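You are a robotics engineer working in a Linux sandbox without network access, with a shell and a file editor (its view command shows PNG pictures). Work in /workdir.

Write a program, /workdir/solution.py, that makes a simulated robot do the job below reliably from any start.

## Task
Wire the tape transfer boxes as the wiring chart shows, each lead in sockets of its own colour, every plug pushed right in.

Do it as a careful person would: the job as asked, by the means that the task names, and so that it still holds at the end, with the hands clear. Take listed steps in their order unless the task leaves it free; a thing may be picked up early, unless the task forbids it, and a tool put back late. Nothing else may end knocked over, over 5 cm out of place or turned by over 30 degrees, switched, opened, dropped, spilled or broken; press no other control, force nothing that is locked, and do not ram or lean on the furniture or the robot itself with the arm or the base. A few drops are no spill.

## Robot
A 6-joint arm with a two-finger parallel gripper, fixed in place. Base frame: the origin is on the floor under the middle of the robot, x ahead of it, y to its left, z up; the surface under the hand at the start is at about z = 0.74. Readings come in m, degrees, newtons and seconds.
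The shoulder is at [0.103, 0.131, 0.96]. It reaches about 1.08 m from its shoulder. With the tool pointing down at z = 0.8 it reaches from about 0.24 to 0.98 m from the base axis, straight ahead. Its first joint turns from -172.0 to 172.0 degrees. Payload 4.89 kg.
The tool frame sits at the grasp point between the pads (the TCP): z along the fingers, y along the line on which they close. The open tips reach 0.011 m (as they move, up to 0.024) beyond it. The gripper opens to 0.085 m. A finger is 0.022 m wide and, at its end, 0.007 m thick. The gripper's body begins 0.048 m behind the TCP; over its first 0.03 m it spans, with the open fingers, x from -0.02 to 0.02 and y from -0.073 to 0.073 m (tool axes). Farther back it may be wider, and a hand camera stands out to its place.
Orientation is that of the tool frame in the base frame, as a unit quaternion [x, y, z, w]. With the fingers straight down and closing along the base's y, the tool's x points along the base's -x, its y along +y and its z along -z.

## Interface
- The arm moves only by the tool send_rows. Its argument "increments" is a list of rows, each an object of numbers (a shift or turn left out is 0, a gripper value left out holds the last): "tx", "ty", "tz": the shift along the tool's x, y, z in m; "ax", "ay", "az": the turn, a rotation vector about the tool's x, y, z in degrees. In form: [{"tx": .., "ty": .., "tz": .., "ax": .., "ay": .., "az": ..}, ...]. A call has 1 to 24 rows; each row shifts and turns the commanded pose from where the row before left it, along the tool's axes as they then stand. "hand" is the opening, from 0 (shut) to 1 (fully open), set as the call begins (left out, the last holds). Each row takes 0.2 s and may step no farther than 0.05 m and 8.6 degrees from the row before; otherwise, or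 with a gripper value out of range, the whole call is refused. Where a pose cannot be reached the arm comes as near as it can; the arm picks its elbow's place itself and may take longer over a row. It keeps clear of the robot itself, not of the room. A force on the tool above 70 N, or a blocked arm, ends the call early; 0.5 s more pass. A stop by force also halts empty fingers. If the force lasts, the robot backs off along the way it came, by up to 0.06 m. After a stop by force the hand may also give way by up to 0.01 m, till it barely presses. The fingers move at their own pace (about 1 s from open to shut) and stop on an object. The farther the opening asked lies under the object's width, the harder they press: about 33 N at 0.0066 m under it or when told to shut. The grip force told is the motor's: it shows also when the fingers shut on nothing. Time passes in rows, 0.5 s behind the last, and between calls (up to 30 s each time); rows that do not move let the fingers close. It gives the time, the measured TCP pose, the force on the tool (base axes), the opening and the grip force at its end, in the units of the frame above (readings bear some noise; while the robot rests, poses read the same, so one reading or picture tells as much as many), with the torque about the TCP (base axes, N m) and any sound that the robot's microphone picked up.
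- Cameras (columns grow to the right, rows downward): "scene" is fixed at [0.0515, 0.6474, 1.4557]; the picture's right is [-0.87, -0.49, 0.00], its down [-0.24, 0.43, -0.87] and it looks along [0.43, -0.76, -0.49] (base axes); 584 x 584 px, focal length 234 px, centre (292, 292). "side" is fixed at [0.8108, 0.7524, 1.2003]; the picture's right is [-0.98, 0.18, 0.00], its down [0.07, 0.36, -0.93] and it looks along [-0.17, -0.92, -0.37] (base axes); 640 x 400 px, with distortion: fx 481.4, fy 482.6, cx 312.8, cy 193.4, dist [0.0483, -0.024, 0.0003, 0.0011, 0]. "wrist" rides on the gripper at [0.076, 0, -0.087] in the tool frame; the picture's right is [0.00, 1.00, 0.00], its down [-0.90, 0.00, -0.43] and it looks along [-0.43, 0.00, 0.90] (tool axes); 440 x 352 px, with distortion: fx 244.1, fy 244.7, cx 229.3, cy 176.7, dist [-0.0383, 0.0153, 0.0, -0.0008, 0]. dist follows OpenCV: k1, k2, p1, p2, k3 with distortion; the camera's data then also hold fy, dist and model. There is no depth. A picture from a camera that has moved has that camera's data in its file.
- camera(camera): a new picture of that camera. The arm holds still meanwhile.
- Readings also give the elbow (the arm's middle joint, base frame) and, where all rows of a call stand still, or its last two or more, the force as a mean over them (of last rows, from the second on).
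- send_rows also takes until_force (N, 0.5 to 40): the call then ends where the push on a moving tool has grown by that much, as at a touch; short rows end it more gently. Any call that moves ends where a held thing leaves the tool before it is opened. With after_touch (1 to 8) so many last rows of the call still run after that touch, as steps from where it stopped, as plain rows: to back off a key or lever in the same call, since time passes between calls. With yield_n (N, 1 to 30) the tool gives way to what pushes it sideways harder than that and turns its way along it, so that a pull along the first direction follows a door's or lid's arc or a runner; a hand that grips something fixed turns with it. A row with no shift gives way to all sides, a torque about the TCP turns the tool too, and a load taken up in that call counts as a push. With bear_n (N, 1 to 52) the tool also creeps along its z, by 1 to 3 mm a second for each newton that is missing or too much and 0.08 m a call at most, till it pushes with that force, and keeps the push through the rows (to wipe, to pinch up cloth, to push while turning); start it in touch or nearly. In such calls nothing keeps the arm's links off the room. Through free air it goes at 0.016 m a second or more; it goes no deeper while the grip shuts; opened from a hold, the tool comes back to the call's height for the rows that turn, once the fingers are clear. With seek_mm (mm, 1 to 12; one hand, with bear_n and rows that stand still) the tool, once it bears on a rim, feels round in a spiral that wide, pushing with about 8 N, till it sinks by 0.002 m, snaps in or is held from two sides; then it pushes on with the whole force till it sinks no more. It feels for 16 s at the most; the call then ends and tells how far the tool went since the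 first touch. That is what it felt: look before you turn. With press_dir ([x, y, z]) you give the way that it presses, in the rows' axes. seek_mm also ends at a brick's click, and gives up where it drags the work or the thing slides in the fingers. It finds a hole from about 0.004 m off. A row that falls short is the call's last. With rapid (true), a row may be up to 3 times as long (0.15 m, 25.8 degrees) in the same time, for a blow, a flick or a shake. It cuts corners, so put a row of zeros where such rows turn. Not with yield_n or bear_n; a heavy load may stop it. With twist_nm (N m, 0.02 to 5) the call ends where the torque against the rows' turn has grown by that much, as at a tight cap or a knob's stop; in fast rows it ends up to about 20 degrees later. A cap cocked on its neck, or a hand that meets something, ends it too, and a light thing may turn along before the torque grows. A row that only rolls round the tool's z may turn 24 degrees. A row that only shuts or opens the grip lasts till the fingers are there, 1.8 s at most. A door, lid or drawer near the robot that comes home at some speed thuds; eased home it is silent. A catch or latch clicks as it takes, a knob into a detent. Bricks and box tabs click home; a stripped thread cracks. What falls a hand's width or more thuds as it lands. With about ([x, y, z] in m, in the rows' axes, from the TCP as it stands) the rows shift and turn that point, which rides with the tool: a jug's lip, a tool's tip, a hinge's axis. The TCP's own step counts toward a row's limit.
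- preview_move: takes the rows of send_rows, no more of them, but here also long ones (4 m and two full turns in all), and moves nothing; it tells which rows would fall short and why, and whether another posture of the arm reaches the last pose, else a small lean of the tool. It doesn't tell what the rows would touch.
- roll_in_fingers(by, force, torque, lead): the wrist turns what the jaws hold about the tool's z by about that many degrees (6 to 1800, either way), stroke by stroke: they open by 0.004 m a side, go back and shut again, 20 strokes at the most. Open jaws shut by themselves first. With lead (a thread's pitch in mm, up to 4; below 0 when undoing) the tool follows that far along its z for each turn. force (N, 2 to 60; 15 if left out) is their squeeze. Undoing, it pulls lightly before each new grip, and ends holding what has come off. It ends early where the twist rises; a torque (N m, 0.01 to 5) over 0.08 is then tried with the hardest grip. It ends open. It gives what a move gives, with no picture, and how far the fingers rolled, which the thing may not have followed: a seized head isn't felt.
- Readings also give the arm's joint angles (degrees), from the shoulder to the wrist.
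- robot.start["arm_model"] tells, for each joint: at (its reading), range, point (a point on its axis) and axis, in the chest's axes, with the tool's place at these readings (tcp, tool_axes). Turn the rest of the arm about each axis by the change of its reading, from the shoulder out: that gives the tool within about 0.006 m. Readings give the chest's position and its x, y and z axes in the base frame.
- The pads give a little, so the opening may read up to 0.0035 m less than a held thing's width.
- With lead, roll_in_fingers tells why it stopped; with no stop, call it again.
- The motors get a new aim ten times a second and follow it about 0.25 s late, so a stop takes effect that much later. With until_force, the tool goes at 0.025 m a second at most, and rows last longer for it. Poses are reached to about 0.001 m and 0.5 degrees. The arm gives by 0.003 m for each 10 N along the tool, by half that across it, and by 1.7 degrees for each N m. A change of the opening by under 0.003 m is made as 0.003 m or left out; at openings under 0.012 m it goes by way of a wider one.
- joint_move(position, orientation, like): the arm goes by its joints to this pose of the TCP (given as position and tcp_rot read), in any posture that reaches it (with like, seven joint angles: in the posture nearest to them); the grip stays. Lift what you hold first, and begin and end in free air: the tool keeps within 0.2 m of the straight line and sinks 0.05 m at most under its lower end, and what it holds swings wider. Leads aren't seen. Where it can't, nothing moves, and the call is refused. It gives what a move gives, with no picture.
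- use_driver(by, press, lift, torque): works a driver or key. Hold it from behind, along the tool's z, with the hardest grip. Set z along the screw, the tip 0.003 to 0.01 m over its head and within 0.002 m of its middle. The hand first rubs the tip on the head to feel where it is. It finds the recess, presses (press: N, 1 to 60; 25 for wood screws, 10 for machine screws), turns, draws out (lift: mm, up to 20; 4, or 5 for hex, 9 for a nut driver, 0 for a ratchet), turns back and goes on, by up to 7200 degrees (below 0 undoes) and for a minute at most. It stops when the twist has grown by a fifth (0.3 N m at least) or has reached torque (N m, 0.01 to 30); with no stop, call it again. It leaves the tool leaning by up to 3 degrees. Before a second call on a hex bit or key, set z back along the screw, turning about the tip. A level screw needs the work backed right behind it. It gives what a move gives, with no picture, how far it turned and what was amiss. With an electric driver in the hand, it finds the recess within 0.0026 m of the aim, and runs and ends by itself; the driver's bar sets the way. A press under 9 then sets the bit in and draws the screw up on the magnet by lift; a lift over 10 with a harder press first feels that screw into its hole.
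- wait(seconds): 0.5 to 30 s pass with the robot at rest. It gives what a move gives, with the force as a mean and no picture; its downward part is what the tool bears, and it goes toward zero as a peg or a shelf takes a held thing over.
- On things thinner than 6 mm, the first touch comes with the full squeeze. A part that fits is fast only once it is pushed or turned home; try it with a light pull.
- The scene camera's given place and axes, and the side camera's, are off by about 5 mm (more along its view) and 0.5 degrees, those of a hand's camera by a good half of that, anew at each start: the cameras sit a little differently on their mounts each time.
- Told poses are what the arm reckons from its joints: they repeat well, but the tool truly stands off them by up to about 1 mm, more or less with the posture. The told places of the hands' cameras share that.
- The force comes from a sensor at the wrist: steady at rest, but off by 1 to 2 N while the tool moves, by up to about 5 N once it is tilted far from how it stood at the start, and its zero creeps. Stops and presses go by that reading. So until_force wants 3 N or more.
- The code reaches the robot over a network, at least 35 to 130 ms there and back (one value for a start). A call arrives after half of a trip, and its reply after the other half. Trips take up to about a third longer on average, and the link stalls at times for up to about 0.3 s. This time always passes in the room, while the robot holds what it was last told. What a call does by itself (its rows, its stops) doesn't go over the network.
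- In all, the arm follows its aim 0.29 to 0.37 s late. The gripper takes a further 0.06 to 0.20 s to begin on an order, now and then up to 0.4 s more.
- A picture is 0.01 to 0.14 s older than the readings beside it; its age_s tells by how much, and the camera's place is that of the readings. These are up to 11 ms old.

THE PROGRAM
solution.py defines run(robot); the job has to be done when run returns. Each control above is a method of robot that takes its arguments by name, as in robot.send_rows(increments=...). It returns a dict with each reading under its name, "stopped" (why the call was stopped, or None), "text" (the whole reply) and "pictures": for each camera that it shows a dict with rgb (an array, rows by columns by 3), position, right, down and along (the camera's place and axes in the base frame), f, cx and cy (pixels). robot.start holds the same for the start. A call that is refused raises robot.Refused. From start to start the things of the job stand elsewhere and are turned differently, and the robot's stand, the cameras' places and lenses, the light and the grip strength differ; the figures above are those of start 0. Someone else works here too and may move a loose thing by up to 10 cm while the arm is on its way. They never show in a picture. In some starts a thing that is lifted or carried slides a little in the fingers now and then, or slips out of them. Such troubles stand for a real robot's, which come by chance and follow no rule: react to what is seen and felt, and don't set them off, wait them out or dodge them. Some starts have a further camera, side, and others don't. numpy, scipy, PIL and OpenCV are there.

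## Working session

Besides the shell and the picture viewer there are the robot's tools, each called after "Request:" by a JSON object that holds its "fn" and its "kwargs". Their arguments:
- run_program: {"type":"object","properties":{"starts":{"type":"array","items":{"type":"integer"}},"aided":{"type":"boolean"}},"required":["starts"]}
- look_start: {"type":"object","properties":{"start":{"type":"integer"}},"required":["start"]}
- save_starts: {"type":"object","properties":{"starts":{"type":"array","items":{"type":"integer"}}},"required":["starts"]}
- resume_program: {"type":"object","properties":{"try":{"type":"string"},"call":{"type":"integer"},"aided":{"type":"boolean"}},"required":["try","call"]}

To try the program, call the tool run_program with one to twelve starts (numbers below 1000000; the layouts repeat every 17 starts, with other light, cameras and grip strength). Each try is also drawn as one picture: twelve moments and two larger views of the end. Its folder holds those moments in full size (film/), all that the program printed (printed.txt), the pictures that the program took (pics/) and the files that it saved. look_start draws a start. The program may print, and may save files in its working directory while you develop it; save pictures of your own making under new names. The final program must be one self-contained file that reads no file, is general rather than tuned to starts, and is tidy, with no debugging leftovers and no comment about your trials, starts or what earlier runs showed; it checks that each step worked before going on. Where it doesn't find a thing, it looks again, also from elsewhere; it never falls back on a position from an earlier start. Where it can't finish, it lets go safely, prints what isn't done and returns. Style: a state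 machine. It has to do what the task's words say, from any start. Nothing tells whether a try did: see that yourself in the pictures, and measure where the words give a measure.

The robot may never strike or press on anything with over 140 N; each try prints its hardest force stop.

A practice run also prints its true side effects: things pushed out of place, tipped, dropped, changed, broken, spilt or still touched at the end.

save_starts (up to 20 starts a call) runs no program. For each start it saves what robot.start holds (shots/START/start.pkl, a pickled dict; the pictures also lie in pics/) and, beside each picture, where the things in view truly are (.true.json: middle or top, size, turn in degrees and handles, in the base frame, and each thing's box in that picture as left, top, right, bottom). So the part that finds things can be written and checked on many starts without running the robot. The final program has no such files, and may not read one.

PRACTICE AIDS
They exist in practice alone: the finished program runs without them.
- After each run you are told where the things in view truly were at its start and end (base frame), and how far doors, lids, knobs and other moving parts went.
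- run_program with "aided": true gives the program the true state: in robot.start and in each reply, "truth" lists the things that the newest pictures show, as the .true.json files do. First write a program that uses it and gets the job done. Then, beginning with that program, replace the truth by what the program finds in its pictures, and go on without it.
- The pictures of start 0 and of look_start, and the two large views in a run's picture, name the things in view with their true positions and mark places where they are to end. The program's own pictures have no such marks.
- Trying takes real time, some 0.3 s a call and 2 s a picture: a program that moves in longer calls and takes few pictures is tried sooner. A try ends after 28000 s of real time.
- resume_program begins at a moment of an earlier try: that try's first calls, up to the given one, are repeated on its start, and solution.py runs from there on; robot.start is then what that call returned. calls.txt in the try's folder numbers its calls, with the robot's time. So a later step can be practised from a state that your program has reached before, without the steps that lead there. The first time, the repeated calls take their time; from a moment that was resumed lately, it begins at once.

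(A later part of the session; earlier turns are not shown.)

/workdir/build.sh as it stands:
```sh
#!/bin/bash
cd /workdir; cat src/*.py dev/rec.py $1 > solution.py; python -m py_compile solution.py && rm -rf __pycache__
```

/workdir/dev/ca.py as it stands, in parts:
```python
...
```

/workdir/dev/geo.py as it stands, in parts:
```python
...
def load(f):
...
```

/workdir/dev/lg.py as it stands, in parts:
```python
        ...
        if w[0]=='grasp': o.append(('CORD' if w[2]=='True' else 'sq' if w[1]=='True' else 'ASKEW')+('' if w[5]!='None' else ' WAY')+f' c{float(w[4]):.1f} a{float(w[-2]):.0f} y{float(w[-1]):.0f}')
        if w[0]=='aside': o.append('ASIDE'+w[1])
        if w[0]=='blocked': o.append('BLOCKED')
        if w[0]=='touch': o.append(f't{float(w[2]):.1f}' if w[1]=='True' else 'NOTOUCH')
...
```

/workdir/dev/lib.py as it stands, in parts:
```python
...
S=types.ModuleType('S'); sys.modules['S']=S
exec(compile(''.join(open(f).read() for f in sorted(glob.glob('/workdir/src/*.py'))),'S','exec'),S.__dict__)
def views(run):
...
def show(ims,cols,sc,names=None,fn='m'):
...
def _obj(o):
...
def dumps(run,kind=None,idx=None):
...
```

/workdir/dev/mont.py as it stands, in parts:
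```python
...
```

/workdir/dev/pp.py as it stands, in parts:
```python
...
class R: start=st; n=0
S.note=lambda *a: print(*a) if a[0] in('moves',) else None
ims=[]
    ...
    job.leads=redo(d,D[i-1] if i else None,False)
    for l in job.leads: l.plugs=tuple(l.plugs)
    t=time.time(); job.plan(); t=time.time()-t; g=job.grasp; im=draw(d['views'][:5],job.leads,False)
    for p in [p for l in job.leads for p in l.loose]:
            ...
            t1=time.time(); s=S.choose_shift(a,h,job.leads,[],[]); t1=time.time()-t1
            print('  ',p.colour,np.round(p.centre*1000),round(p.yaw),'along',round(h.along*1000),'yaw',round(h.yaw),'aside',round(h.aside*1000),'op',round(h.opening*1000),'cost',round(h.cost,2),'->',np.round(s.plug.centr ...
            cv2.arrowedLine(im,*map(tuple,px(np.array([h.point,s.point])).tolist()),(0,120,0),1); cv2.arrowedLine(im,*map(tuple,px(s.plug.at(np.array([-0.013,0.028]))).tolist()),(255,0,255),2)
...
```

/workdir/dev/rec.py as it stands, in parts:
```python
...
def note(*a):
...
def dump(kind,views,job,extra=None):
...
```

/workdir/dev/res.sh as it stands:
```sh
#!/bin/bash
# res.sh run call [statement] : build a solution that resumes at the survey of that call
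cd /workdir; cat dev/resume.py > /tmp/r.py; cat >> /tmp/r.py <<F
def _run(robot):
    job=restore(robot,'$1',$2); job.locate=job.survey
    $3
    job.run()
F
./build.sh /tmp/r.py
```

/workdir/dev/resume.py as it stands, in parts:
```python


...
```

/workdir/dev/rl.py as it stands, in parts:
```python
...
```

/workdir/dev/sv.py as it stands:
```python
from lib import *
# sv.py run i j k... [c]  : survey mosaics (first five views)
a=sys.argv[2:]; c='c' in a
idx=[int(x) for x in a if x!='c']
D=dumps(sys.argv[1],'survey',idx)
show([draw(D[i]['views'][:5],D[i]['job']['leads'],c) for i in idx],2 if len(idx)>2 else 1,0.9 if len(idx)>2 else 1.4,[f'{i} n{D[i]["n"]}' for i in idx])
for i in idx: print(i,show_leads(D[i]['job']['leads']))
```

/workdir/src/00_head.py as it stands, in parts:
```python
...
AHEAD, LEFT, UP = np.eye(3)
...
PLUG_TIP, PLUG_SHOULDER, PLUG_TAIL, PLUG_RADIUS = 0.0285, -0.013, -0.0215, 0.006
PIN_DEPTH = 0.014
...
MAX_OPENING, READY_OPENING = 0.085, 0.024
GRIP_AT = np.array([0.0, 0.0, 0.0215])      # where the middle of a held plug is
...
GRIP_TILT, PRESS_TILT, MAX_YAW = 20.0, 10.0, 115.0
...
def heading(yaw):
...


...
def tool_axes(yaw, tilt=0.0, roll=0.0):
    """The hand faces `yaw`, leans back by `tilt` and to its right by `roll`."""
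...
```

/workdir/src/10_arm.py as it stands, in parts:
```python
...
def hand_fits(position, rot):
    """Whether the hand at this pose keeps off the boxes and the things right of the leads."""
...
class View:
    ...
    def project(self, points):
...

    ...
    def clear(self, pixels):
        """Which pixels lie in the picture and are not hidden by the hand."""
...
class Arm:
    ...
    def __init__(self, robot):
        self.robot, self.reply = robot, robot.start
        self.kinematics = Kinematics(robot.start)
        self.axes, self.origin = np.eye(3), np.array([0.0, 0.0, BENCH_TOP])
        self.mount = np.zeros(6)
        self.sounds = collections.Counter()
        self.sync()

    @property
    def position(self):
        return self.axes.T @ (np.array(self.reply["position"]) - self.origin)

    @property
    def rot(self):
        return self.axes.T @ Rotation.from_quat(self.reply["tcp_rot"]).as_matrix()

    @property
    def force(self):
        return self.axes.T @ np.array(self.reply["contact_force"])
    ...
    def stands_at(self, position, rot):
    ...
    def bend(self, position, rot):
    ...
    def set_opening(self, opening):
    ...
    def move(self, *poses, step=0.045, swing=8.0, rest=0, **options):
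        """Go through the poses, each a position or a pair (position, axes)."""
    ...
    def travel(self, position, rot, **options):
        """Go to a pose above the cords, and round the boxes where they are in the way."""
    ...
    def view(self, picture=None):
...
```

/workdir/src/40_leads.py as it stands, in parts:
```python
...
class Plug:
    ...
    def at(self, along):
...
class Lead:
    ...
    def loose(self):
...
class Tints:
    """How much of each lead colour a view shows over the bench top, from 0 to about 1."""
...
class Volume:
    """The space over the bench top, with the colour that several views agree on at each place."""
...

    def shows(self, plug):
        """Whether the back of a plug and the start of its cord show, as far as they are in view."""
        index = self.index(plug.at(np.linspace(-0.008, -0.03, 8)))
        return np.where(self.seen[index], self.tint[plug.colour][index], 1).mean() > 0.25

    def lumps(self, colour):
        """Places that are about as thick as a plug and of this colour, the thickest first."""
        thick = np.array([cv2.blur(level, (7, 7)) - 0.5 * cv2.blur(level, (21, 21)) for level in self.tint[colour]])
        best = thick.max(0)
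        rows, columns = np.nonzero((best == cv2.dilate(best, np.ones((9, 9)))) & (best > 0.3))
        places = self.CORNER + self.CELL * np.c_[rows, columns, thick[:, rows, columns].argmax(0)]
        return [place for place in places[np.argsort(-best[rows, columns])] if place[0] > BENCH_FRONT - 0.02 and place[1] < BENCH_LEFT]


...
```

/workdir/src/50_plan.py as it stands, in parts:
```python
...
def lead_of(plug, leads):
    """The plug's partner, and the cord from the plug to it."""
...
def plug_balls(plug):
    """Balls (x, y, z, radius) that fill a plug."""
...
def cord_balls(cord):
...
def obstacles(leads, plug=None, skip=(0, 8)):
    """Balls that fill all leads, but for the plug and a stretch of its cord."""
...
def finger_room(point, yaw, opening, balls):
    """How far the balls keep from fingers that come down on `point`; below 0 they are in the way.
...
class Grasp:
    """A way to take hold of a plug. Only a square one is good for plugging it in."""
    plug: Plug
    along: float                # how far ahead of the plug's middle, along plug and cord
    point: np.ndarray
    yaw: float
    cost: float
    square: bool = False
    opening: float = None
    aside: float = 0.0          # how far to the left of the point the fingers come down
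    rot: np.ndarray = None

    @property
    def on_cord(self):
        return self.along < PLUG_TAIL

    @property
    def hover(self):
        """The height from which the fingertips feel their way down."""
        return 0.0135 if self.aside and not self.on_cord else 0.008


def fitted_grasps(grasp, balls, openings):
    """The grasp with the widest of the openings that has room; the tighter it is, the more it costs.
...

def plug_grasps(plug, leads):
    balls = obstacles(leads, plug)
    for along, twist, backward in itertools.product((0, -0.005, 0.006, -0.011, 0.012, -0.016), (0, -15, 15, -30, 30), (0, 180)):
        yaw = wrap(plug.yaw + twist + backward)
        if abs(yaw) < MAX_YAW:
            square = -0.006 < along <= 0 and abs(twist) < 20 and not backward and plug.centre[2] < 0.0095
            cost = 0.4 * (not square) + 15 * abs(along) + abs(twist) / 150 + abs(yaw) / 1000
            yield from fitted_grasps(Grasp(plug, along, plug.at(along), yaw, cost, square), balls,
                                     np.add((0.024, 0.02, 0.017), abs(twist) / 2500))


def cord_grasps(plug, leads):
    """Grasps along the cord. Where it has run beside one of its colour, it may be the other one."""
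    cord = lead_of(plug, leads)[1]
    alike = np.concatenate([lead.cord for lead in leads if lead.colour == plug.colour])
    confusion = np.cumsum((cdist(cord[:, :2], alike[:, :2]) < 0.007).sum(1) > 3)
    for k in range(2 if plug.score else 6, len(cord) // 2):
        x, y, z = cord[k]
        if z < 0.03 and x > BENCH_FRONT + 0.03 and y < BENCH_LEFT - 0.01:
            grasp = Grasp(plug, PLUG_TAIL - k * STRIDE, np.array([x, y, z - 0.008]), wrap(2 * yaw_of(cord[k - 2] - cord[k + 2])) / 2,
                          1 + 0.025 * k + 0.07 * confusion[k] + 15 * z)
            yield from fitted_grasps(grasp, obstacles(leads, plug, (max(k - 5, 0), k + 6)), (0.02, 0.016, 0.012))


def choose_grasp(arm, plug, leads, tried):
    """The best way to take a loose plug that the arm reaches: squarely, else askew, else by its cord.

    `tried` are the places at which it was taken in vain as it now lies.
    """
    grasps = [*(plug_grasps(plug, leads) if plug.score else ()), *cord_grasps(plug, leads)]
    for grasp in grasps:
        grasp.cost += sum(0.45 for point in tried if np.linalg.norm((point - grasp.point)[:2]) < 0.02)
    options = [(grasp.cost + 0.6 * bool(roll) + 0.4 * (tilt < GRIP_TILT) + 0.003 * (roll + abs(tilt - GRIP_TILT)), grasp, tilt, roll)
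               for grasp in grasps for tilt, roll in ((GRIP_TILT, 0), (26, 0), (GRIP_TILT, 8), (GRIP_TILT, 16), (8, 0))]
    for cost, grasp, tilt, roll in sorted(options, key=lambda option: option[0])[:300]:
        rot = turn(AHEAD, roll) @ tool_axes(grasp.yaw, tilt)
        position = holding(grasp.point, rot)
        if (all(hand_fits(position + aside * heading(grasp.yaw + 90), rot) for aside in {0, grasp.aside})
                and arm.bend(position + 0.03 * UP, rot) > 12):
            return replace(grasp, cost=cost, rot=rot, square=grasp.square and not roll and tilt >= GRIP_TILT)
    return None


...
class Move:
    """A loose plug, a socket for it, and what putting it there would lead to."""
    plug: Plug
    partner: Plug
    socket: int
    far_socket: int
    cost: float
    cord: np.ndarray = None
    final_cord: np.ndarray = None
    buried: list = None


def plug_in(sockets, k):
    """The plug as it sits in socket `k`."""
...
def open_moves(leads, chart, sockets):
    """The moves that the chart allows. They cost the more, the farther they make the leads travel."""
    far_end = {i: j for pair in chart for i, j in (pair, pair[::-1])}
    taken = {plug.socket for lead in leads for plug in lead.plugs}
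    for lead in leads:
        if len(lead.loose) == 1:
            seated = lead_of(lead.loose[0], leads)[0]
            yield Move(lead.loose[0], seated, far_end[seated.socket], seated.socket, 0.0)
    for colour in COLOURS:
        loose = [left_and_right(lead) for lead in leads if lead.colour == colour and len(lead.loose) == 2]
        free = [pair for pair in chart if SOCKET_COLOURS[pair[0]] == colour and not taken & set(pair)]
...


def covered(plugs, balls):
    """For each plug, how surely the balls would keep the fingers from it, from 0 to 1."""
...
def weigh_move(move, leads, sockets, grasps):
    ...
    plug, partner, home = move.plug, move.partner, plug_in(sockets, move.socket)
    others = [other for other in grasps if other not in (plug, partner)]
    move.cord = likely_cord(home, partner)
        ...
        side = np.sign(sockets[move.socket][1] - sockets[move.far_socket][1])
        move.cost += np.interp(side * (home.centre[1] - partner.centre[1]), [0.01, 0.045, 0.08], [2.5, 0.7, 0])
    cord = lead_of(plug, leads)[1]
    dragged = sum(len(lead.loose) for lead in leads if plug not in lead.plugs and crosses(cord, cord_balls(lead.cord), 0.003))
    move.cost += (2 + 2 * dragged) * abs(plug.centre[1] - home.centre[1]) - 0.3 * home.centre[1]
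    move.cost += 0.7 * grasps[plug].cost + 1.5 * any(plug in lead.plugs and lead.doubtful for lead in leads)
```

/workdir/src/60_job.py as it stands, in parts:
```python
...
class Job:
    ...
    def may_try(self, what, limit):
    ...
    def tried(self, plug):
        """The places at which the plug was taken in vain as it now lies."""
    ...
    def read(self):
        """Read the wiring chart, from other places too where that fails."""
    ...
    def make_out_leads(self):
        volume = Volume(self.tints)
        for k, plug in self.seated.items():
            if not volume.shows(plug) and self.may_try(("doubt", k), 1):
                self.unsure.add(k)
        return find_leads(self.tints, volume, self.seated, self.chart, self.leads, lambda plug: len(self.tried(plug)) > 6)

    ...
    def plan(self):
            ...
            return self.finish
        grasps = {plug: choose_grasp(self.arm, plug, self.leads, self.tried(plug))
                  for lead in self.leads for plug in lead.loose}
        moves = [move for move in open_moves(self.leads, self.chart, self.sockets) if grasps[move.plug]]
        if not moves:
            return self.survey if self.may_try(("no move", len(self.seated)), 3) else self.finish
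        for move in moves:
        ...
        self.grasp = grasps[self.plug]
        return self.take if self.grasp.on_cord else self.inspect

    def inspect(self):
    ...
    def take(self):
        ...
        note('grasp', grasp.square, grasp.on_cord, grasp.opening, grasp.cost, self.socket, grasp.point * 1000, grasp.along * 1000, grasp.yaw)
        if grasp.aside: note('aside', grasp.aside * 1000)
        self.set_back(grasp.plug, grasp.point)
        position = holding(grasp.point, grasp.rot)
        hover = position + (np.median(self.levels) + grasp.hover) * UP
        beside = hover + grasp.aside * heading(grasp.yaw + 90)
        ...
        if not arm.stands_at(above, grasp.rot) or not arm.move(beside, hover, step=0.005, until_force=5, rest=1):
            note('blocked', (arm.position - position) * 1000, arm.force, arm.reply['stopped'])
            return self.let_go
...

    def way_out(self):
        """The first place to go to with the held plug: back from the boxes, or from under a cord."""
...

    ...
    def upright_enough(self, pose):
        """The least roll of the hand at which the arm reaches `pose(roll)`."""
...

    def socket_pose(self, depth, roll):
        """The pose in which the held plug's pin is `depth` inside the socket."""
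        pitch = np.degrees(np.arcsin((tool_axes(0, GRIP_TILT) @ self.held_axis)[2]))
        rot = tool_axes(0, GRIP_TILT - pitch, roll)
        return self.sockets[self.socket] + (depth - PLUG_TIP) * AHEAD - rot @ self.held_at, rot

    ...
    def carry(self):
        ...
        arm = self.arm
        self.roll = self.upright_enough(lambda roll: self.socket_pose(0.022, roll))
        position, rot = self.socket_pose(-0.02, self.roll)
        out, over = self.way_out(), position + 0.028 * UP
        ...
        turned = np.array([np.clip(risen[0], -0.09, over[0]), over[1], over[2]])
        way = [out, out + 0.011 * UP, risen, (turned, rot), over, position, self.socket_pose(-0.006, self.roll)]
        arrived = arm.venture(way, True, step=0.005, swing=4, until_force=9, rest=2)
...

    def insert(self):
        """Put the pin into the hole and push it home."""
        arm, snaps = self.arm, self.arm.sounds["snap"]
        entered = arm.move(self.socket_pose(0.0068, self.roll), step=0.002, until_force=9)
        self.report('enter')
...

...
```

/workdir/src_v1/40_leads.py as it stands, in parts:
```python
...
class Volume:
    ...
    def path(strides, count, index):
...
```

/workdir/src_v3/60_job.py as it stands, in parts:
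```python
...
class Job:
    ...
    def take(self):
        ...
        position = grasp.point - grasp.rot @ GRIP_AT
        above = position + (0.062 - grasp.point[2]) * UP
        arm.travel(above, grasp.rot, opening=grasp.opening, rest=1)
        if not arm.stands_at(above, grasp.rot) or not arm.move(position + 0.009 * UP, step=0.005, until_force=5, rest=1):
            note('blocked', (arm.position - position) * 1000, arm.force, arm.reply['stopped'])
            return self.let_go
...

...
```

```bash
cd /workdir/dev && cat > gp.py <<'E'
from lib import *
# gp.py run i j .. : for these rounds, the nearest side views of the survey and the picture at the grip
run=sys.argv[1]; idx=[int(x) for x in sys.argv[2:]]; ims=[]; names=[]; r=-1
import lib
with open(f'/workdir/runs/{run}/dump.pkl','rb') as f:
    while True:
        try: d=pickle.load(f)
        except Exception: break
        if d['kind']=='survey':
            r+=1; sv=d
        if d['kind']=='grip' and r in idx:
            d=lib._obj(d); s=lib._obj(sv); g=d['job']['grasp']; c=g.point
            vs=sorted([v for v in s['views'] if v.clear(v.project(c))],key=lambda v:np.linalg.norm(v.centre-c))[:4]
            vs=sorted(vs,key=lambda v:-v.centre[1]); 
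            for v in [vs[0],vs[-1]]+d['views']:
                u=v.project(c); k=5*np.linalg.norm(v.centre-c)/0.26 if v not in d['views'] else 2.5
                M=np.array([[k,0,200-k*u[0]],[0,k,170-k*u[1]]]); im=cv2.warpAffine(v.rgb,M,(400,400),flags=cv2.INTER_CUBIC)
                P=lambda p: np.rint((v.project(p)-u)*k+(200,170)).astype(int)
                for l in s['job']['leads']:
                    if l.loose and v not in d['views']:
                        for q in P(l.cord): cv2.circle(im,tuple(q.tolist()),1,(255,0,255),-1)
                cv2.circle(im,(200,170),6,(0,160,0),1); ims.append(im); names.append(str(r))
show(ims,3 if len(idx)<3 else 6,1 if len(idx)<3 else 0.75,names)
E
python gp.py 015_start34 1 2 4 7 11 12
```

```text
(no output)
```

View /workdir/v/m.png

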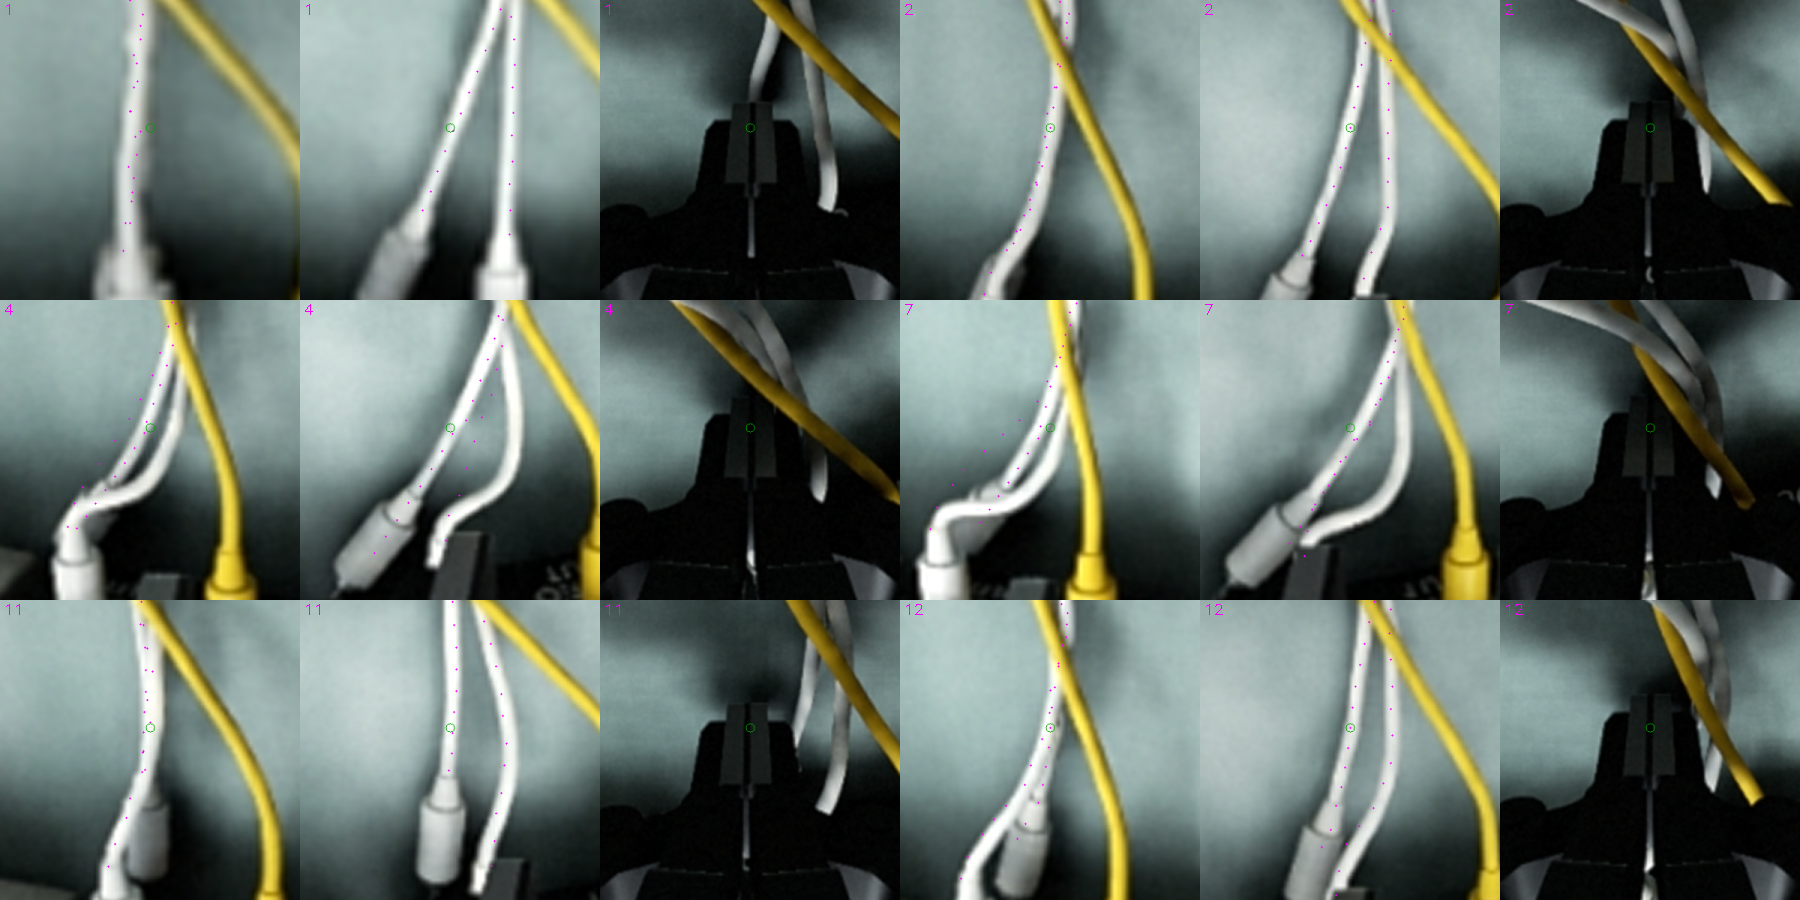

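```bash
cd /workdir/dev && python ca.py 015_start34 2150 2172; cd ..; python dev/lg.py 015_start34 42 42 v | tail -9; cd dev; python ca.py 014_start29 546 556; python ca.py 014_start34 110 118
```

```text
2151 6 hand=0.28 [ -61. -223.   63.] yaw -21 [-0.  -0.8 -0.8] [ 0.1 -0.1  0. ] 24.0 None 
2152 13 until=5 [ -60. -224.   12.] yaw -21 [-0.4  0.  -1. ] [-0.  -0.1  0. ] 24.0 None 
2153 4 until=3 [ -61. -224.    4.] yaw -21 [-0.1  0.  -0.5] [ 0. -0.  0.] 24.0 stopped in row 4:  
2154 1  [ -60. -223.    5.] yaw -21 [ 0.2 -0.1 -0.9] [ 0. -0. -0.] 24.0 None 
2155 1 hand=0 [ -60. -223.    5.] yaw -21 [ 0.3  0.3 -0.7] [-0. -0. -0.] 12.1 None 
2156 24 until=9 [ -60. -268.   67.] yaw -9 [ 0.5  0.5 -0.8] [-0.  0. -0.] 12.1 None 
2157 21 until=9 [ -34. -300.   39.] yaw 0 [-0.6  0.6 -1. ] [-0.  -0.1 -0. ] 12.1 None 
2159 7 until=9 [ -22. -300.   41.] yaw 0 [-2.3 -0.1  1.1] [ 0.  -0.1 -0.1] 12.1 None 
2160 8 until=27 yield=1.5 [ -13. -300.   39.] yaw 0 [-0.9  0.9 -2.5] [0.1 0.2 0. ] 12.1 stopped in row 8:  
2161 2  [ -14. -300.   39.] yaw 0 [1.2 2.8 1.9] [-0.1 -0.5 -0.1] 12.1 None 
2162 1 hand=0.24 [ -14. -300.   39.] yaw 0 [-0.1  0.4 -0.6] [-0. -0. -0.] 20.0 None 
2163 3  [ -24. -300.   90.] yaw 0 [ 0.3 -0.3 -0.6] [ 0.  0. -0.] 20.0 None 
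2164 3 hand=0.24 [ -50. -300.   67.] yaw 0 [ 0.5  0.4 -1.4] [-0.  0. -0.] 20.0 None 
2165 8 until=5 [ -50. -300.   32.] yaw 0 [ 0.5 -0.1 -0.3] [ 0.   0.1 -0. ] 20.0 None 
2166 1 hand=0.1 [ -50. -300.   32.] yaw 0 [ 0.1  0.6 -0.6] [ 0.1  0.  -0. ] 8.4 None 
2167 10 until=8 [ -41. -300.   30.] yaw 0 [-2.3  0.4 -1.3] [ 0. -0. -0.] 7.9 stopped in row 9:  
2168 11 until=38 yield=1.5 [ -37. -300.   30.] yaw 0 [-5.5 -0.1  1.2] [-0.1  0.  -0. ] 8.4 stopped in row 11: snap
2169 2  [ -38. -300.   30.] yaw 0 [ 0.4  0.2 -0.8] [-0.  0. -0.] 7.9 None 
2170 1  [ -41. -300.   30.] yaw 0 [ 1.2  0.2 -0.9] [-0.   0.1 -0. ] 7.9 None 
2171 1 hand=0.19 [ -41. -300.   30.] yaw 0 [ 0.4 -0.2 -0.8] [0. 0. 0.] 16.1 None 
2172 3  [ -51. -300.   88.] yaw 0 [ 0.4 -0.  -1.5] [ 0.  0. -0.] 16.1 None 
grip 12.1 40.6 [ 0.28 0.28 -0.7 ]
carried True 0 12.1 [-0.57 0.57 -1. ] None
 enter 15 tip [ 6.12 -0.02 1.84] F [-2.33 -0.07 1.1 ] open 12.1 None {}
 push 15 tip [14.38 0.09 -0.2 ] F [1.2 2.76 1.9 ] open 12.1 None {}
 felt 0.9188 [0.21 0.07 0. ]
press 4043 2163
 contact [-32.56 0.49 -1.49] F [-2.26 0.43 -1.3 ] open 7.9 stopped in row 9: the force on the tool chang {}
 pressed [-29.02 0.32 -2.35] F [ 0.35 0.21 -0.8 ] open 7.9 None {'snap': 1}
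press 15 home True snap True
546 1  [ -69. -163.    4.] yaw -9 [-0.1 -0.1  0. ] [-0. -0.  0.] 23.9 None 
547 1 hand=0 [ -69. -163.    4.] yaw -9 [-0.2  0.  -0.1] [-0. -0.  0.] 12.4 None 
548 24 until=12 [ -69. -212.   66.] yaw -6 [-0.2  0.1 -0.4] [-0. -0. -0.] 12.4 None 
549 24 until=12 [ -48. -300.   62.] yaw 0 [-0.1  0.   0. ] [-0.  0.  0.] 12.4 None 
550 10 until=12 [ -34. -300.   39.] yaw 0 [-0.4 -0.1 -0.6] [-0.  -0.1  0. ] 12.4 None 
552 7 until=9 [ -23. -301.   38.] yaw 0 [-6.8 -0.4 -1.3] [ 0.1 -0.2 -0.1] 12.4 None 
553 9 until=27 yield=1.5 [ -16. -301.   39.] yaw 0 [-4.1  0.4  1.8] [-0.2 -1.6 -0.1] 12.4 stopped in row 9:  
554 2  [ -16. -301.   39.] yaw 0 [ 5.5 -0.7  1.4] [-0.1 -0.7 -0.1] 12.4 None 
555 1 hand=0.24 [ -16. -301.   39.] yaw 0 [-0.6 -0.2 -0.4] [-0.  -0.1  0. ] 20.8 None 
556 3  [ -28. -301.   88.] yaw 0 [ 0.4  0.1 -0.8] [-0.  0. -0.] 20.8 None 
110 24 until=12 [ -49. -245.   69.] yaw -21 [-1.1 -0.3  0. ] [ 0.1 -0.2  0. ] 12.3 None 
111 24 until=12 [ -48. -132.   65.] yaw 0 [-0.2  0.1 -0.2] [-0. -0. -0.] 12.3 None 
112 10 until=12 [ -34. -131.   42.] yaw 0 [ 0.1  0.6 -0.2] [-0.1  0.  -0. ] 12.3 None 
114 7 until=9 [ -23. -132.   40.] yaw 0 [-5.4  0.4  0.8] [ 0. -0.  0.] 12.1 None 
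115 9 until=27 yield=1.5 [ -13. -132.   40.] yaw 0 [-20.9   1.8   3.3] [-0.   0.3 -0. ] 12.1 None snap
116 4  [ -13. -132.   39.] yaw 0 [ 0.8  2.8 -1.6] [-0.  -0.1 -0. ] 12.1 None 
117 1 hand=0.24 [ -14. -132.   40.] yaw 0 [-0.4  0.6 -0.6] [-0.1 -0.1 -0. ] 20.0 None 
118 3  [ -25. -133.   91.] yaw 0 [-0.3  0.1  0. ] [-0. -0. -0.] 20.0 None 
```

```bash
cd /workdir && cat > dev/ed.py <<'E'
def edit(p,*pairs):
    s=open(p).read()
    for a,b in pairs:
        assert s.count(a)==1,(p,a,s.count(a))
        s=s.replace(a,b)
    open(p,'w').write(s)
def between(p,a,b):
    s=open(p).read(); i=s.index(a); return s[i:s.index(b,i)]
H,A,B,C,L,P,J=('/workdir/src/'+f for f in('00_head.py','10_arm.py','20_bench.py','30_chart.py','40_leads.py','50_plan.py','60_job.py'))
E
python - <<'E'
import sys; sys.path.insert(0,'dev')
from ed import *
edit(P,
("    aside: float = 0.0          # how far to the left of the point the fingers come down\n",""),
(between(P,"\n    @property\n    def hover","def plug_grasps"),
'''

def fitted(grasp, balls, openings):
    """Give a grasp the widest of the openings that has room; the tighter it is, the more it costs."""
    if grasp.point[2] < 0.012:
        grasp.point[2] = PLUG_RADIUS
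    for grasp.opening in openings:
        room = finger_room(grasp.point, grasp.yaw, grasp.opening, balls)
        if room > 0.0025:
            break
    grasp.cost += np.interp(room, [-0.012, -0.002, 0.001, 0.004], [4, 2, 0.2, 0])
    return grasp


'''),
("""            yield from fitted_grasps(Grasp(plug, along, plug.at(along), yaw, cost, square), balls,
                                     np.add((0.024, 0.02, 0.017), abs(twist) / 2500))""",
"""            yield fitted(Grasp(plug, along, plug.at(along), yaw, cost, square), balls, np.add((0.024, 0.02, 0.017), abs(twist) / 2500))"""),
("yield from fitted_grasps(grasp, obstacles","yield fitted(grasp, obstacles"),
("""        if (all(hand_fits(position + aside * heading(grasp.yaw + 90), rot) for aside in {0, grasp.aside})
                and arm.bend(position + 0.03 * UP, rot) > 12):""","""        if hand_fits(position, rot) and arm.bend(position + 0.03 * UP, rot) > 12:"""),
('''    """The moves that the chart allows. They cost the more, the farther they make the leads travel."""''',
'''    """The moves that the chart allows. They cost the more, the farther they make the leads travel.

    A seated plug whose cord hangs over its own partner may change to the lead's other socket.
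    """'''),
("""            seated = lead_of(lead.loose[0], leads)[0]
            yield Move(lead.loose[0], seated, far_end[seated.socket], seated.socket, 0.0)
""","""            plug = lead.loose[0]
            seated, cord = lead_of(plug, leads)
            yield Move(plug, seated, far_end[seated.socket], seated.socket, 0.0)
            if covered([plug], np.r_[plug_balls(seated), cord_balls(cord[len(cord) // 2:])])[0] > 0.6:
                yield Move(seated, plug, far_end[seated.socket], seated.socket, 0.7)
"""),
("others = [other for other in grasps if other not in (plug, partner)]","others = [other for lead in leads if plug not in lead.plugs for other in lead.loose]"),
("""[2.5, 0.7, 0])
""","""[2.5, 0.7, 0])
        forward, sideways, _ = np.abs(home.centre - plug.centre)
        shoved = replace(partner, centre=partner.centre + forward * max(1 - sideways / 0.12, 0) * AHEAD)
        move.cost += covered([shoved], obstacles(leads, partner, (0, None)))[0] * (plug.socket is None)
"""),
('''    """A loose plug, a socket for it''','''    """A plug, a socket for it'''),
)
edit(L,
(between(L,"    def shows(self, plug):","    def lumps"),
'''    def shows(self, plug, unseen):
        """How much of a plug's back and of the start of its cord shows; what is out of view counts as `unseen`."""
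        index = self.index(plug.at(np.linspace(-0.008, -0.03, 8)))
        return np.where(self.seen[index], self.tint[plug.colour][index], unseen).mean()

'''))
edit(J,
(between(J,"        for k, plug in self.seated.items():","        return find_leads"),
'''        for k in range(len(self.sockets)):
            plug = plug_in(self.sockets, k)
            surprise = volume.shows(plug, 1) < 0.25 if k in self.seated else volume.shows(plug, 0) > 0.75
            if surprise and self.may_try(("surprise", k), 2):
                self.seated.setdefault(k, plug)
                self.unsure.add(k)
'''),
("""        grasps = {plug: choose_grasp(self.arm, plug, self.leads, self.tried(plug))
                  for lead in self.leads for plug in lead.loose}
""","""        grasps = {plug: choose_grasp(self.arm, plug, self.leads, self.tried(plug))
                  for lead in self.leads for plug in lead.loose}
        grasps |= {plug: Grasp(plug, -0.002, plug.at(-0.002), 0.0, 2 * self.counts["unplug", k], square=True)
                   for k, plug in self.seated.items()}
"""),
("        return self.take if self.grasp.on_cord else self.inspect\n","""        if self.plug.socket is not None:
            return self.unplug
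        return self.take if self.grasp.on_cord else self.inspect
"""),
("""\n        if grasp.aside: note('aside', grasp.aside * 1000)""",""),
(between(J,"        hover = position +","            note('blocked'"),
'''        above = position + (0.062 - grasp.point[2]) * UP
        arm.travel(above, grasp.rot, opening=grasp.opening, rest=1)
        if not arm.stands_at(above, grasp.rot) or not arm.move(position + 0.008 * UP, step=0.005, until_force=5, rest=1):
'''),
("""    def way_out(self):""",'''    def unplug(self):
        """Take a seated plug and pull it out, so as to put it into the lead's other socket."""
        arm, k = self.arm, self.plug.socket
        self.counts["unplug", k] += 1
        self.held_axis = tool_axes(0, GRIP_TILT).T @ AHEAD
        self.held_at = GRIP_AT - self.grasp.along * self.held_axis
        roll = self.upright_enough(lambda roll: self.socket_pose(k, 0.022, roll))
        position, self.grasp.rot = self.socket_pose(k, PIN_DEPTH, roll)
        arm.travel(position + 0.035 * UP, self.grasp.rot, opening=READY_OPENING, rest=1)
        if not arm.move(position, step=0.005, until_force=5, rest=1):
            return self.let_go
        arm.set_opening(0)
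        pulled = arm.move(position - 0.028 * AHEAD, step=0.002, until_force=38, rest=1)
        note('unplugged', k, pulled, arm.opening * 1000, arm.force, dict(arm.sounds))
        dump('grip', [arm.view()], self)
        if not (arm.sounds.pop("pop", 0) and pulled and arm.opening > 0.0105):
            self.unsure.add(k)
            return self.let_go
        self.seated.pop(k).socket = None
        return self.carry

    def way_out(self):'''),
('''    def socket_pose(self, depth, roll):
        """The pose in which the held plug's pin is `depth` inside the socket."""''','''    def socket_pose(self, k, depth, roll):
        """The pose in which the held plug's pin is `depth` inside socket `k`."""'''),
("return self.sockets[self.socket] + (depth - PLUG_TIP) * AHEAD","return self.sockets[k] + (depth - PLUG_TIP) * AHEAD"),
("self.socket_pose(0.022, roll))\n        position, rot = self.socket_pose(-0.02, self.roll)","self.socket_pose(self.socket, 0.022, roll))\n        position, rot = self.socket_pose(self.socket, -0.02, self.roll)"),
("self.socket_pose(-0.006, self.roll)]","position + 0.014 * AHEAD]"),
("self.socket_pose(0.0068, self.roll)","self.socket_pose(self.socket, 0.0068, self.roll)"),
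)
edit('dev/lg.py',("        if w[0]=='aside': o.append('ASIDE'+w[1])\n","        if w[0]=='unplugged': o.append(l)\n"))
edit('dev/pp.py',("'aside',round(h.aside*1000),",""),("S.note=lambda *a: print(*a) if a[0] in('moves',) else None","S.note=lambda *a: print([(float(x[0]),*x[1:]) for x in a[1][:4]]) if a[0] in('moves',) else None"))
E
./build.sh; cd dev;  python pp.py 014_start34 2 13 20 28; python pp.py 014_start37 20 25 33; cat > sh.py <<'E'
from lib import *
on,off=[],[]
for run in ('014_start18','014_start22','014_start29','014_start25','014_start34','014_start37'):
    for d in dumps(run,'survey',range(1,40,4)):
        if d:
            V=S.Volume([S.Tints(v) for v in d['views'][:5]]); j=d['job']
            for k in range(16):
                p=S.plug_in(j['sockets'],k); (on if k in j['seated'] else off).append((round(float(V.shows(p,0)),2),run[-2:],k))
print(len(on),sorted(on)[:12],np.percentile([x[0] for x in on],[5,25,50])); print(len(off),sorted(off)[-8:])
E
python sh.py
```

```text
413 [(0.01, '37', 13), (0.53, '22', 0), (0.57, '22', 0), (0.57, '22', 0), (0.65, '18', 14), (0.65, '22', 0), (0.65, '37', 1), (0.66, '18', 14), (0.67, '18', 14), (0.67, '29', 8), (0.67, '37', 1), (0.67, '37', 1)] [0.7  0.79 0.83]
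275 [(0.08, '34', 14), (0.12, '34', 15), (0.14, '29', 15), (0.16, '25', 1), (0.16, '29', 15), (0.19, '29', 15), (0.2, '22', 8), (0.21, '29', 15)]Traceback (most recent call last):
  File "/workdir/dev/pp.py", line 15, in <module>
    t=time.time(); job.plan(); t=time.time()-t; g=job.grasp; im=draw(d['views'][:5],job.leads,False)
                   ~~~~~~~~^^
  File "S", line 1221, in plan
KeyError: Plug(colour='white', centre=array([-0.014, -0.176,  0.04 ]), axis=array([1., 0., 0.]), score=1.0, socket=13)
Traceback (most recent call last):
  File "/workdir/dev/pp.py", line 15, in <module>
    t=time.time(); job.plan(); t=time.time()-t; g=job.grasp; im=draw(d['views'][:5],job.leads,False)
                   ~~~~~~~~^^
  File "S", line 1221, in plan
KeyError: Plug(colour='white', centre=array([-0.015, -0.176,  0.04 ]), axis=array([1., 0., 0.]), score=1.0, socket=13)
```

```bash
cd /workdir && python - <<'E'
import sys; sys.path.insert(0,'dev')
from ed import *
edit(J,("volume.shows(plug, 1) < 0.25 if k in self.seated else volume.shows(plug, 0) > 0.75","volume.shows(plug, 1) < 0.35 if k in self.seated else volume.shows(plug, 0) > 0.5"))
edit('dev/pp.py',("    for l in job.leads: l.plugs=tuple(l.plugs)\n","    job.seated.update({p.socket:p for l in job.leads for p in l.plugs if p.socket is not None})\n"))
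E
./build.sh; cd dev;  python pp.py 014_start34 2 13 20 28; python pp.py 014_start37 20 25 33; grep -n "^survey" ../runs/014_start37/log.txt | sed -n 20,22p
```

```text
[(1.14, 'y', 413, 3, 1, 'q'), (1.69, 'y', -297, 12, 0, 'q'), (1.88, 'r', 33, 11, 1, 'q'), (2.17, 'r', 303, 2, 1, 'q')]
   white [ -13. -171.    6.] 36 along -58 yaw 39 op 20 cost 1.18 -> [ -59. -223.    6.] 42 False 0.0
   white [-162.  200.    5.] -7 along -40 yaw -9 op 12 cost 1.22 -> [-178.  211.    6.] -7 False 0.0
   white [-178.  144.    7.] -15 along -64 yaw -15 op 12 cost 1.24 -> [-212.  164.    6.] -15 False 0.0
2 0.3 None
[(1.04, 'w', -176, 15, 0, 'q'), (2.19, 'w', -198, 15, 0, 'c'), (2.28, 'r', 252, 6, 2, 'q'), (2.72, 'w', 201, 1, 0, 'q')]
   white [ -17. -198.    7.] -26 along -190 yaw 43 op 12 cost 2.71 -> [ -57. -180.    6.] -24 False 0.0
13 0.1 15
[(1.04, 'w', -176, 15, 0, 'q'), (2.76, 'w', -201, 15, 0, 'q')]
20 0.0 15
[(1.04, 'w', -176, 15, 0, 'q'), (1.69, 'w', -200, 15, 0, 'c')]
   white [ -18. -200.    6.] -16 along -172 yaw 75 op 20 cost 2.0 -> [ -41. -195.    6.] -13 False 0.0
28 0.0 15
[(1.04, 'w', -176, 15, 0, 'q'), (2.9, 'w', -205, 15, 0, 'q')]
20 0.0 15
[(1.04, 'w', -176, 15, 0, 'q'), (2.68, 'w', -166, 15, 0, 'c')]
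   white [ -28. -166.    6.] -4 along -34 yaw -1 op 12 cost 3.32 -> [-123. -111.    6.] -8 True 0.0
25 0.0 15
[(1.04, 'w', -176, 15, 0, 'q'), (2.36, 'w', -147, 15, 0, 'c')]
   white [ -29. -147.    6.] 0 along -214 yaw -56 op 20 cost 2.81 -> [ -54. -147.    6.] 0 False 0.0
33 0.0 15
338:survey 1020 535
356:survey 1074 563
369:survey 1107 583
```

```bash
cd /workdir && dev/res.sh 014_start37 563 "job.setbacks=[]; job.counts['survey']=64"
```

```text
(no output)
```

Request:
{"fn": "resume_program", "kwargs": {"try": "014_start37", "call": 563}}

```text
start 37: the program ran to its end; ended at 1321 s after 149 calls; force stops 0; side effects: none; picture: runs/016_start37/film.png
truly, at the start (base frame, m): yellow lead middle [0.786, 0.23, 0.744]; yellow plug middle [0.911, 0.208, 0.746], turned -113.0 degrees; yellow plug middle [0.9, 0.177, 0.746], turned -102.0 degrees; white lead middle [0.685, 0.071, 0.744]; white plug middle [0.801, 0.02, 0.746], turned -124.0 degrees; white plug middle [0.775, -0.019, 0.746], turned -126.0 degrees; red lead middle [0.834, 0.144, 0.743]; red plug middle [0.946, 0.071, 0.746], turned -128.0 degrees; red plug middle [0.907, 0.048, 0.746], turned -130.0 degrees; yellow lead middle [0.639, 0.079, 0.745]; yellow plug middle [0.683, -0.034, 0.746], turned -167.0 degrees; yellow plug middle [0.642, -0.054, 0.746], turned -169.0 degrees; white lead middle [0.492, -0.213, 0.742]; white plug middle [0.613, -0.253, 0.746], turned -119.0 degrees; white plug middle [0.59, -0.295, 0.746], turned -119.0 degrees; red lead middle [0.619, -0.067, 0.742]
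truly, at the end (base frame, m): yellow lead middle [0.864, 0.077, 0.765]; yellow plug middle [1.024, 0.099, 0.78], turned -134.0 degrees; yellow plug middle [0.902, -0.023, 0.78], turned -135.0 degrees; white lead middle [0.821, 0.019, 0.769]; white plug middle [0.992, 0.067, 0.78], turned -134.0 degrees; white plug middle [0.827, -0.098, 0.78], turned -134.0 degrees; red lead middle [0.821, 0.026, 0.773]; red plug middle [0.961, 0.037, 0.78], turned -134.0 degrees; red plug middle [0.796, -0.129, 0.78], turned 44.0 degrees; yellow lead middle [0.709, -0.069, 0.763]; yellow plug middle [0.871, -0.054, 0.78], turned -135.0 degrees; yellow plug middle [0.691, -0.234, 0.78], turned -135.0 degrees; white lead middle [0.613, -0.152, 0.762]; white plug middle [0.765, -0.16, 0.78], turned -135.0 degrees; white plug middle [0.66, -0.265, 0.78], turned -135.0 degrees; red lead middle [0.593, -0.165, 0.761]
Not done: sockets [16], counted from the left, have no plug pushed right in.
```

```bash
cd /workdir; python dev/lg.py 016_start37 | cut -c1-190; python dev/lg.py 016_start37 0 1 v | cut -c1-200; cd dev; python sv.py 016_start37 0 1 2 3 4 5
```

```text
[] 0
0:n0 PRESS8 homeT snapF
1:n17 1.04 w -176 15 0 q unplugged 13 True 12 [1.48 1.91 0.5 ] {'pop': 1} e4.65 p17.9 F21
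2:n40 DOUBT 1 w -300 13 0 q unplugged 15 True 12 [1.77 2.19 0.  ] {'snap': 1, 'pop': 1} e4.98 p14.6 F25
3:n81 0.46 w -221 15 0 q s0.93 sq c0.3 a-5 y-28 t4.3 g0
4:n103 0.97 w -224 15 0 q s0.92 sq c0.7 a-5 y-28 t3.9 g0
5:n127 1.43 w -225 15 0 c CORD c1.1 a-34 y-37 t1.1 g2.9 SPOT -49 -213 y-42
6:n148 finish 1320 148 done (16) real 387.5
--- 0
survey 1074 0
leads y c13 #0 #3 | w c37 #1 #5 | r c30 #2 #6 | y c15 #4 #9 | w c14 #7 #10 | r c12 #8 #11 | y c11 #12 #14 | w c22 m59 #13 -205/0.88
press 1085 10
 contact [-28.67 0.11 0.43] F [-0.64 1.91 -0.2 ] open 8.1 stopped in row 10: the force on the tool chan {}
press 8 home True snap False
--- 1
survey 1101 17
leads y c12 #0 #3 | w c45 #1 #5 | r c25 #2 #6 | y c14 #4 #9 | w c18 #7 #10 | r c11 #8 #11 | y c11 #12 #14 | w c24 m57 #13 -205/0.89
moves ((1.04 w -176 15 0 q) (2.89 w -205 15 0 q))
unplug 1111 27
unplugged 13 True 12 [1.48 1.91 0.5 ] {'pop': 1}
carried True 0 12 [0.07 1.91 0. ] None
 enter 15 tip [4.65 0.2 0.42] F [-4.74 3.46 1.7 ] open 12 None {}
 push 15 tip [17.92 0.41 2.51] F [3.53 6.08 0.6 ] open 12 None {'snap': 1}
 felt 20.79 [-1.13 0.14 -1.1 ]
0 y c13 #0 #3 | w c37 #1 #5 | r c30 #2 #6 | y c15 #4 #9 | w c14 #7 #10 | r c12 #8 #11 | y c11 #12 #14 | w c22 m59 #13 -205/0.88
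1 y c12 #0 #3 | w c45 #1 #5 | r c25 #2 #6 | y c14 #4 #9 | w c18 #7 #10 | r c11 #8 #11 | y c11 #12 #14 | w c24 m57 #13 -205/0.89
2 y c13 #0 #3 | w c45 #1 #5 | r c24 #2 #6 | y c14 #4 #9 | w c17 #7 #10 | r c11 #8 #11 | y c13 #12 #14 | w c20 m51 #15 -285/0.78
3 y c13 #0 #3 | w c46 #1 #5 | r c26 #2 #6 | y c14 #4 #9 | w c17 #7 #10 | r c12 #8 #11 | y c12 #12 #14 | w c23 m53 #13 -221/0.94
4 y c13 #0 #3 | w c38 #1 #5 | r c25 #2 #6 | y c14 #4 #9 | w c17 #7 #10 | r c12 #8 #11 | y c11 #12 #14 | w c25 m56 #13 -224/0.91
5 y c13 #0 #3 | w c37 #1 #5 | r c29 #2 #6 | y c15 #4 #9 | w c15 #7 #10 | r c12 #8 #11 | y c11 #12 #14 | w c16 m29 #13 -225/0.90
```

View /workdir/v/m.png

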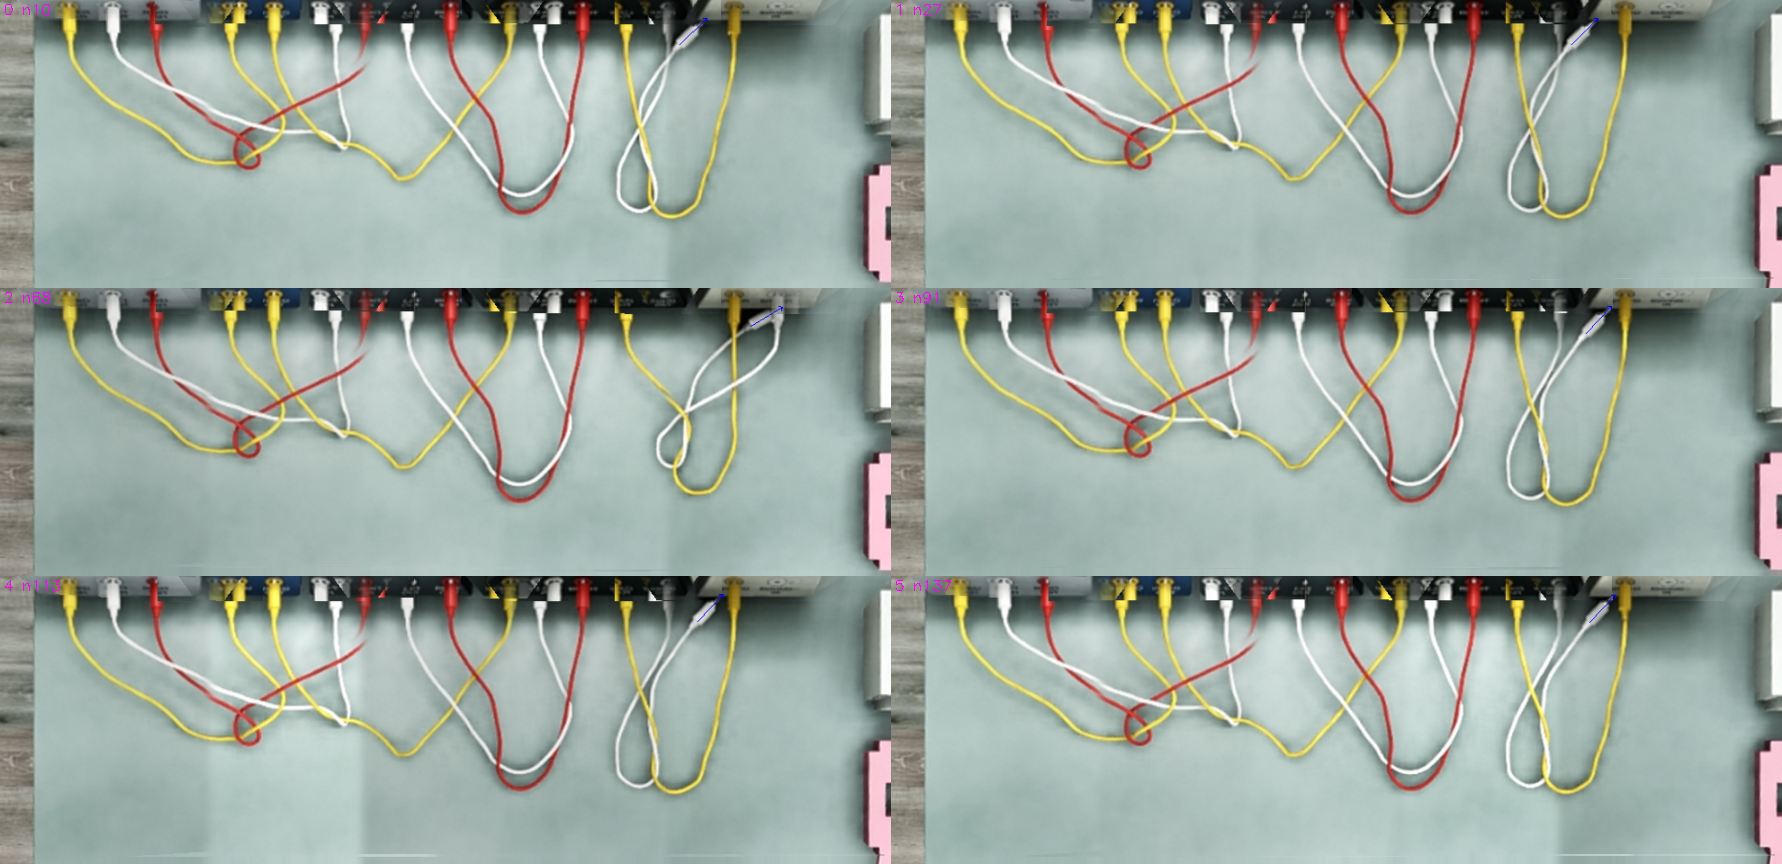

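```bash
cd /workdir/dev; python gp.py 016_start37 3 4; python ca.py 016_start37 94 103; cd ..; python dev/lg.py 016_start37 3 3 v | cut -c1-200 | tail -5
```

```text
94 6 hand=0.28 [ -42. -244.   84.] yaw 0 [-0.6  1.8  1.1] [-0.3 -0.  -0. ] 23.9 None 
96 7 hand=0.27 [ -25. -216.   63.] yaw -28 [0.9 2.2 0.4] [-0.3  0.1 -0.1] 23.9 None 
97 11 until=5 [ -25. -217.   15.] yaw -28 [1.  2.4 0.6] [-0.3  0.1 -0.1] 23.9 None 
98 5 until=3 [ -25. -217.   10.] yaw -27 [1.1 2.3 0.3] [-0.3  0.1 -0.1] 23.9 stopped in row 4:  
99 1  [ -25. -216.   13.] yaw -27 [1.1 2.2 0. ] [-0.3  0.1 -0.1] 23.9 None 
100 1 hand=0 [ -25. -216.   16.] yaw -28 [-0.7  3.3  8.3] [-0.3  0.1 -0.2] 0.0 None 
102 1 hand=0.094 [ -25. -216.   17.] yaw -27 [ 1.2  2.2 -0.2] [-0.3  0.1 -0.1] 8.1 None 
103 4  [ -36. -217.   86.] yaw -28 [ 1.5  2.2 -0.2] [-0.3  0.2 -0.1] 8.1 None 
moves ((0.46 w -221 15 0 q) (2.45 w -176 15 0 q))
plug white [ -20.51 -221.13 3.99] -43.38 -0.571 ([ -21.21 -219.84 5.54] -42.71 0.05296 0.9391)
grasp True False 0.023 0.2861 15 [ -24.88 -216.45 6. ] -5 -27.71
touch True 4.276 [-0.2 -0.13 3.48]
grip 0 34.1 [-0.71 3.25 8.3 ]
```

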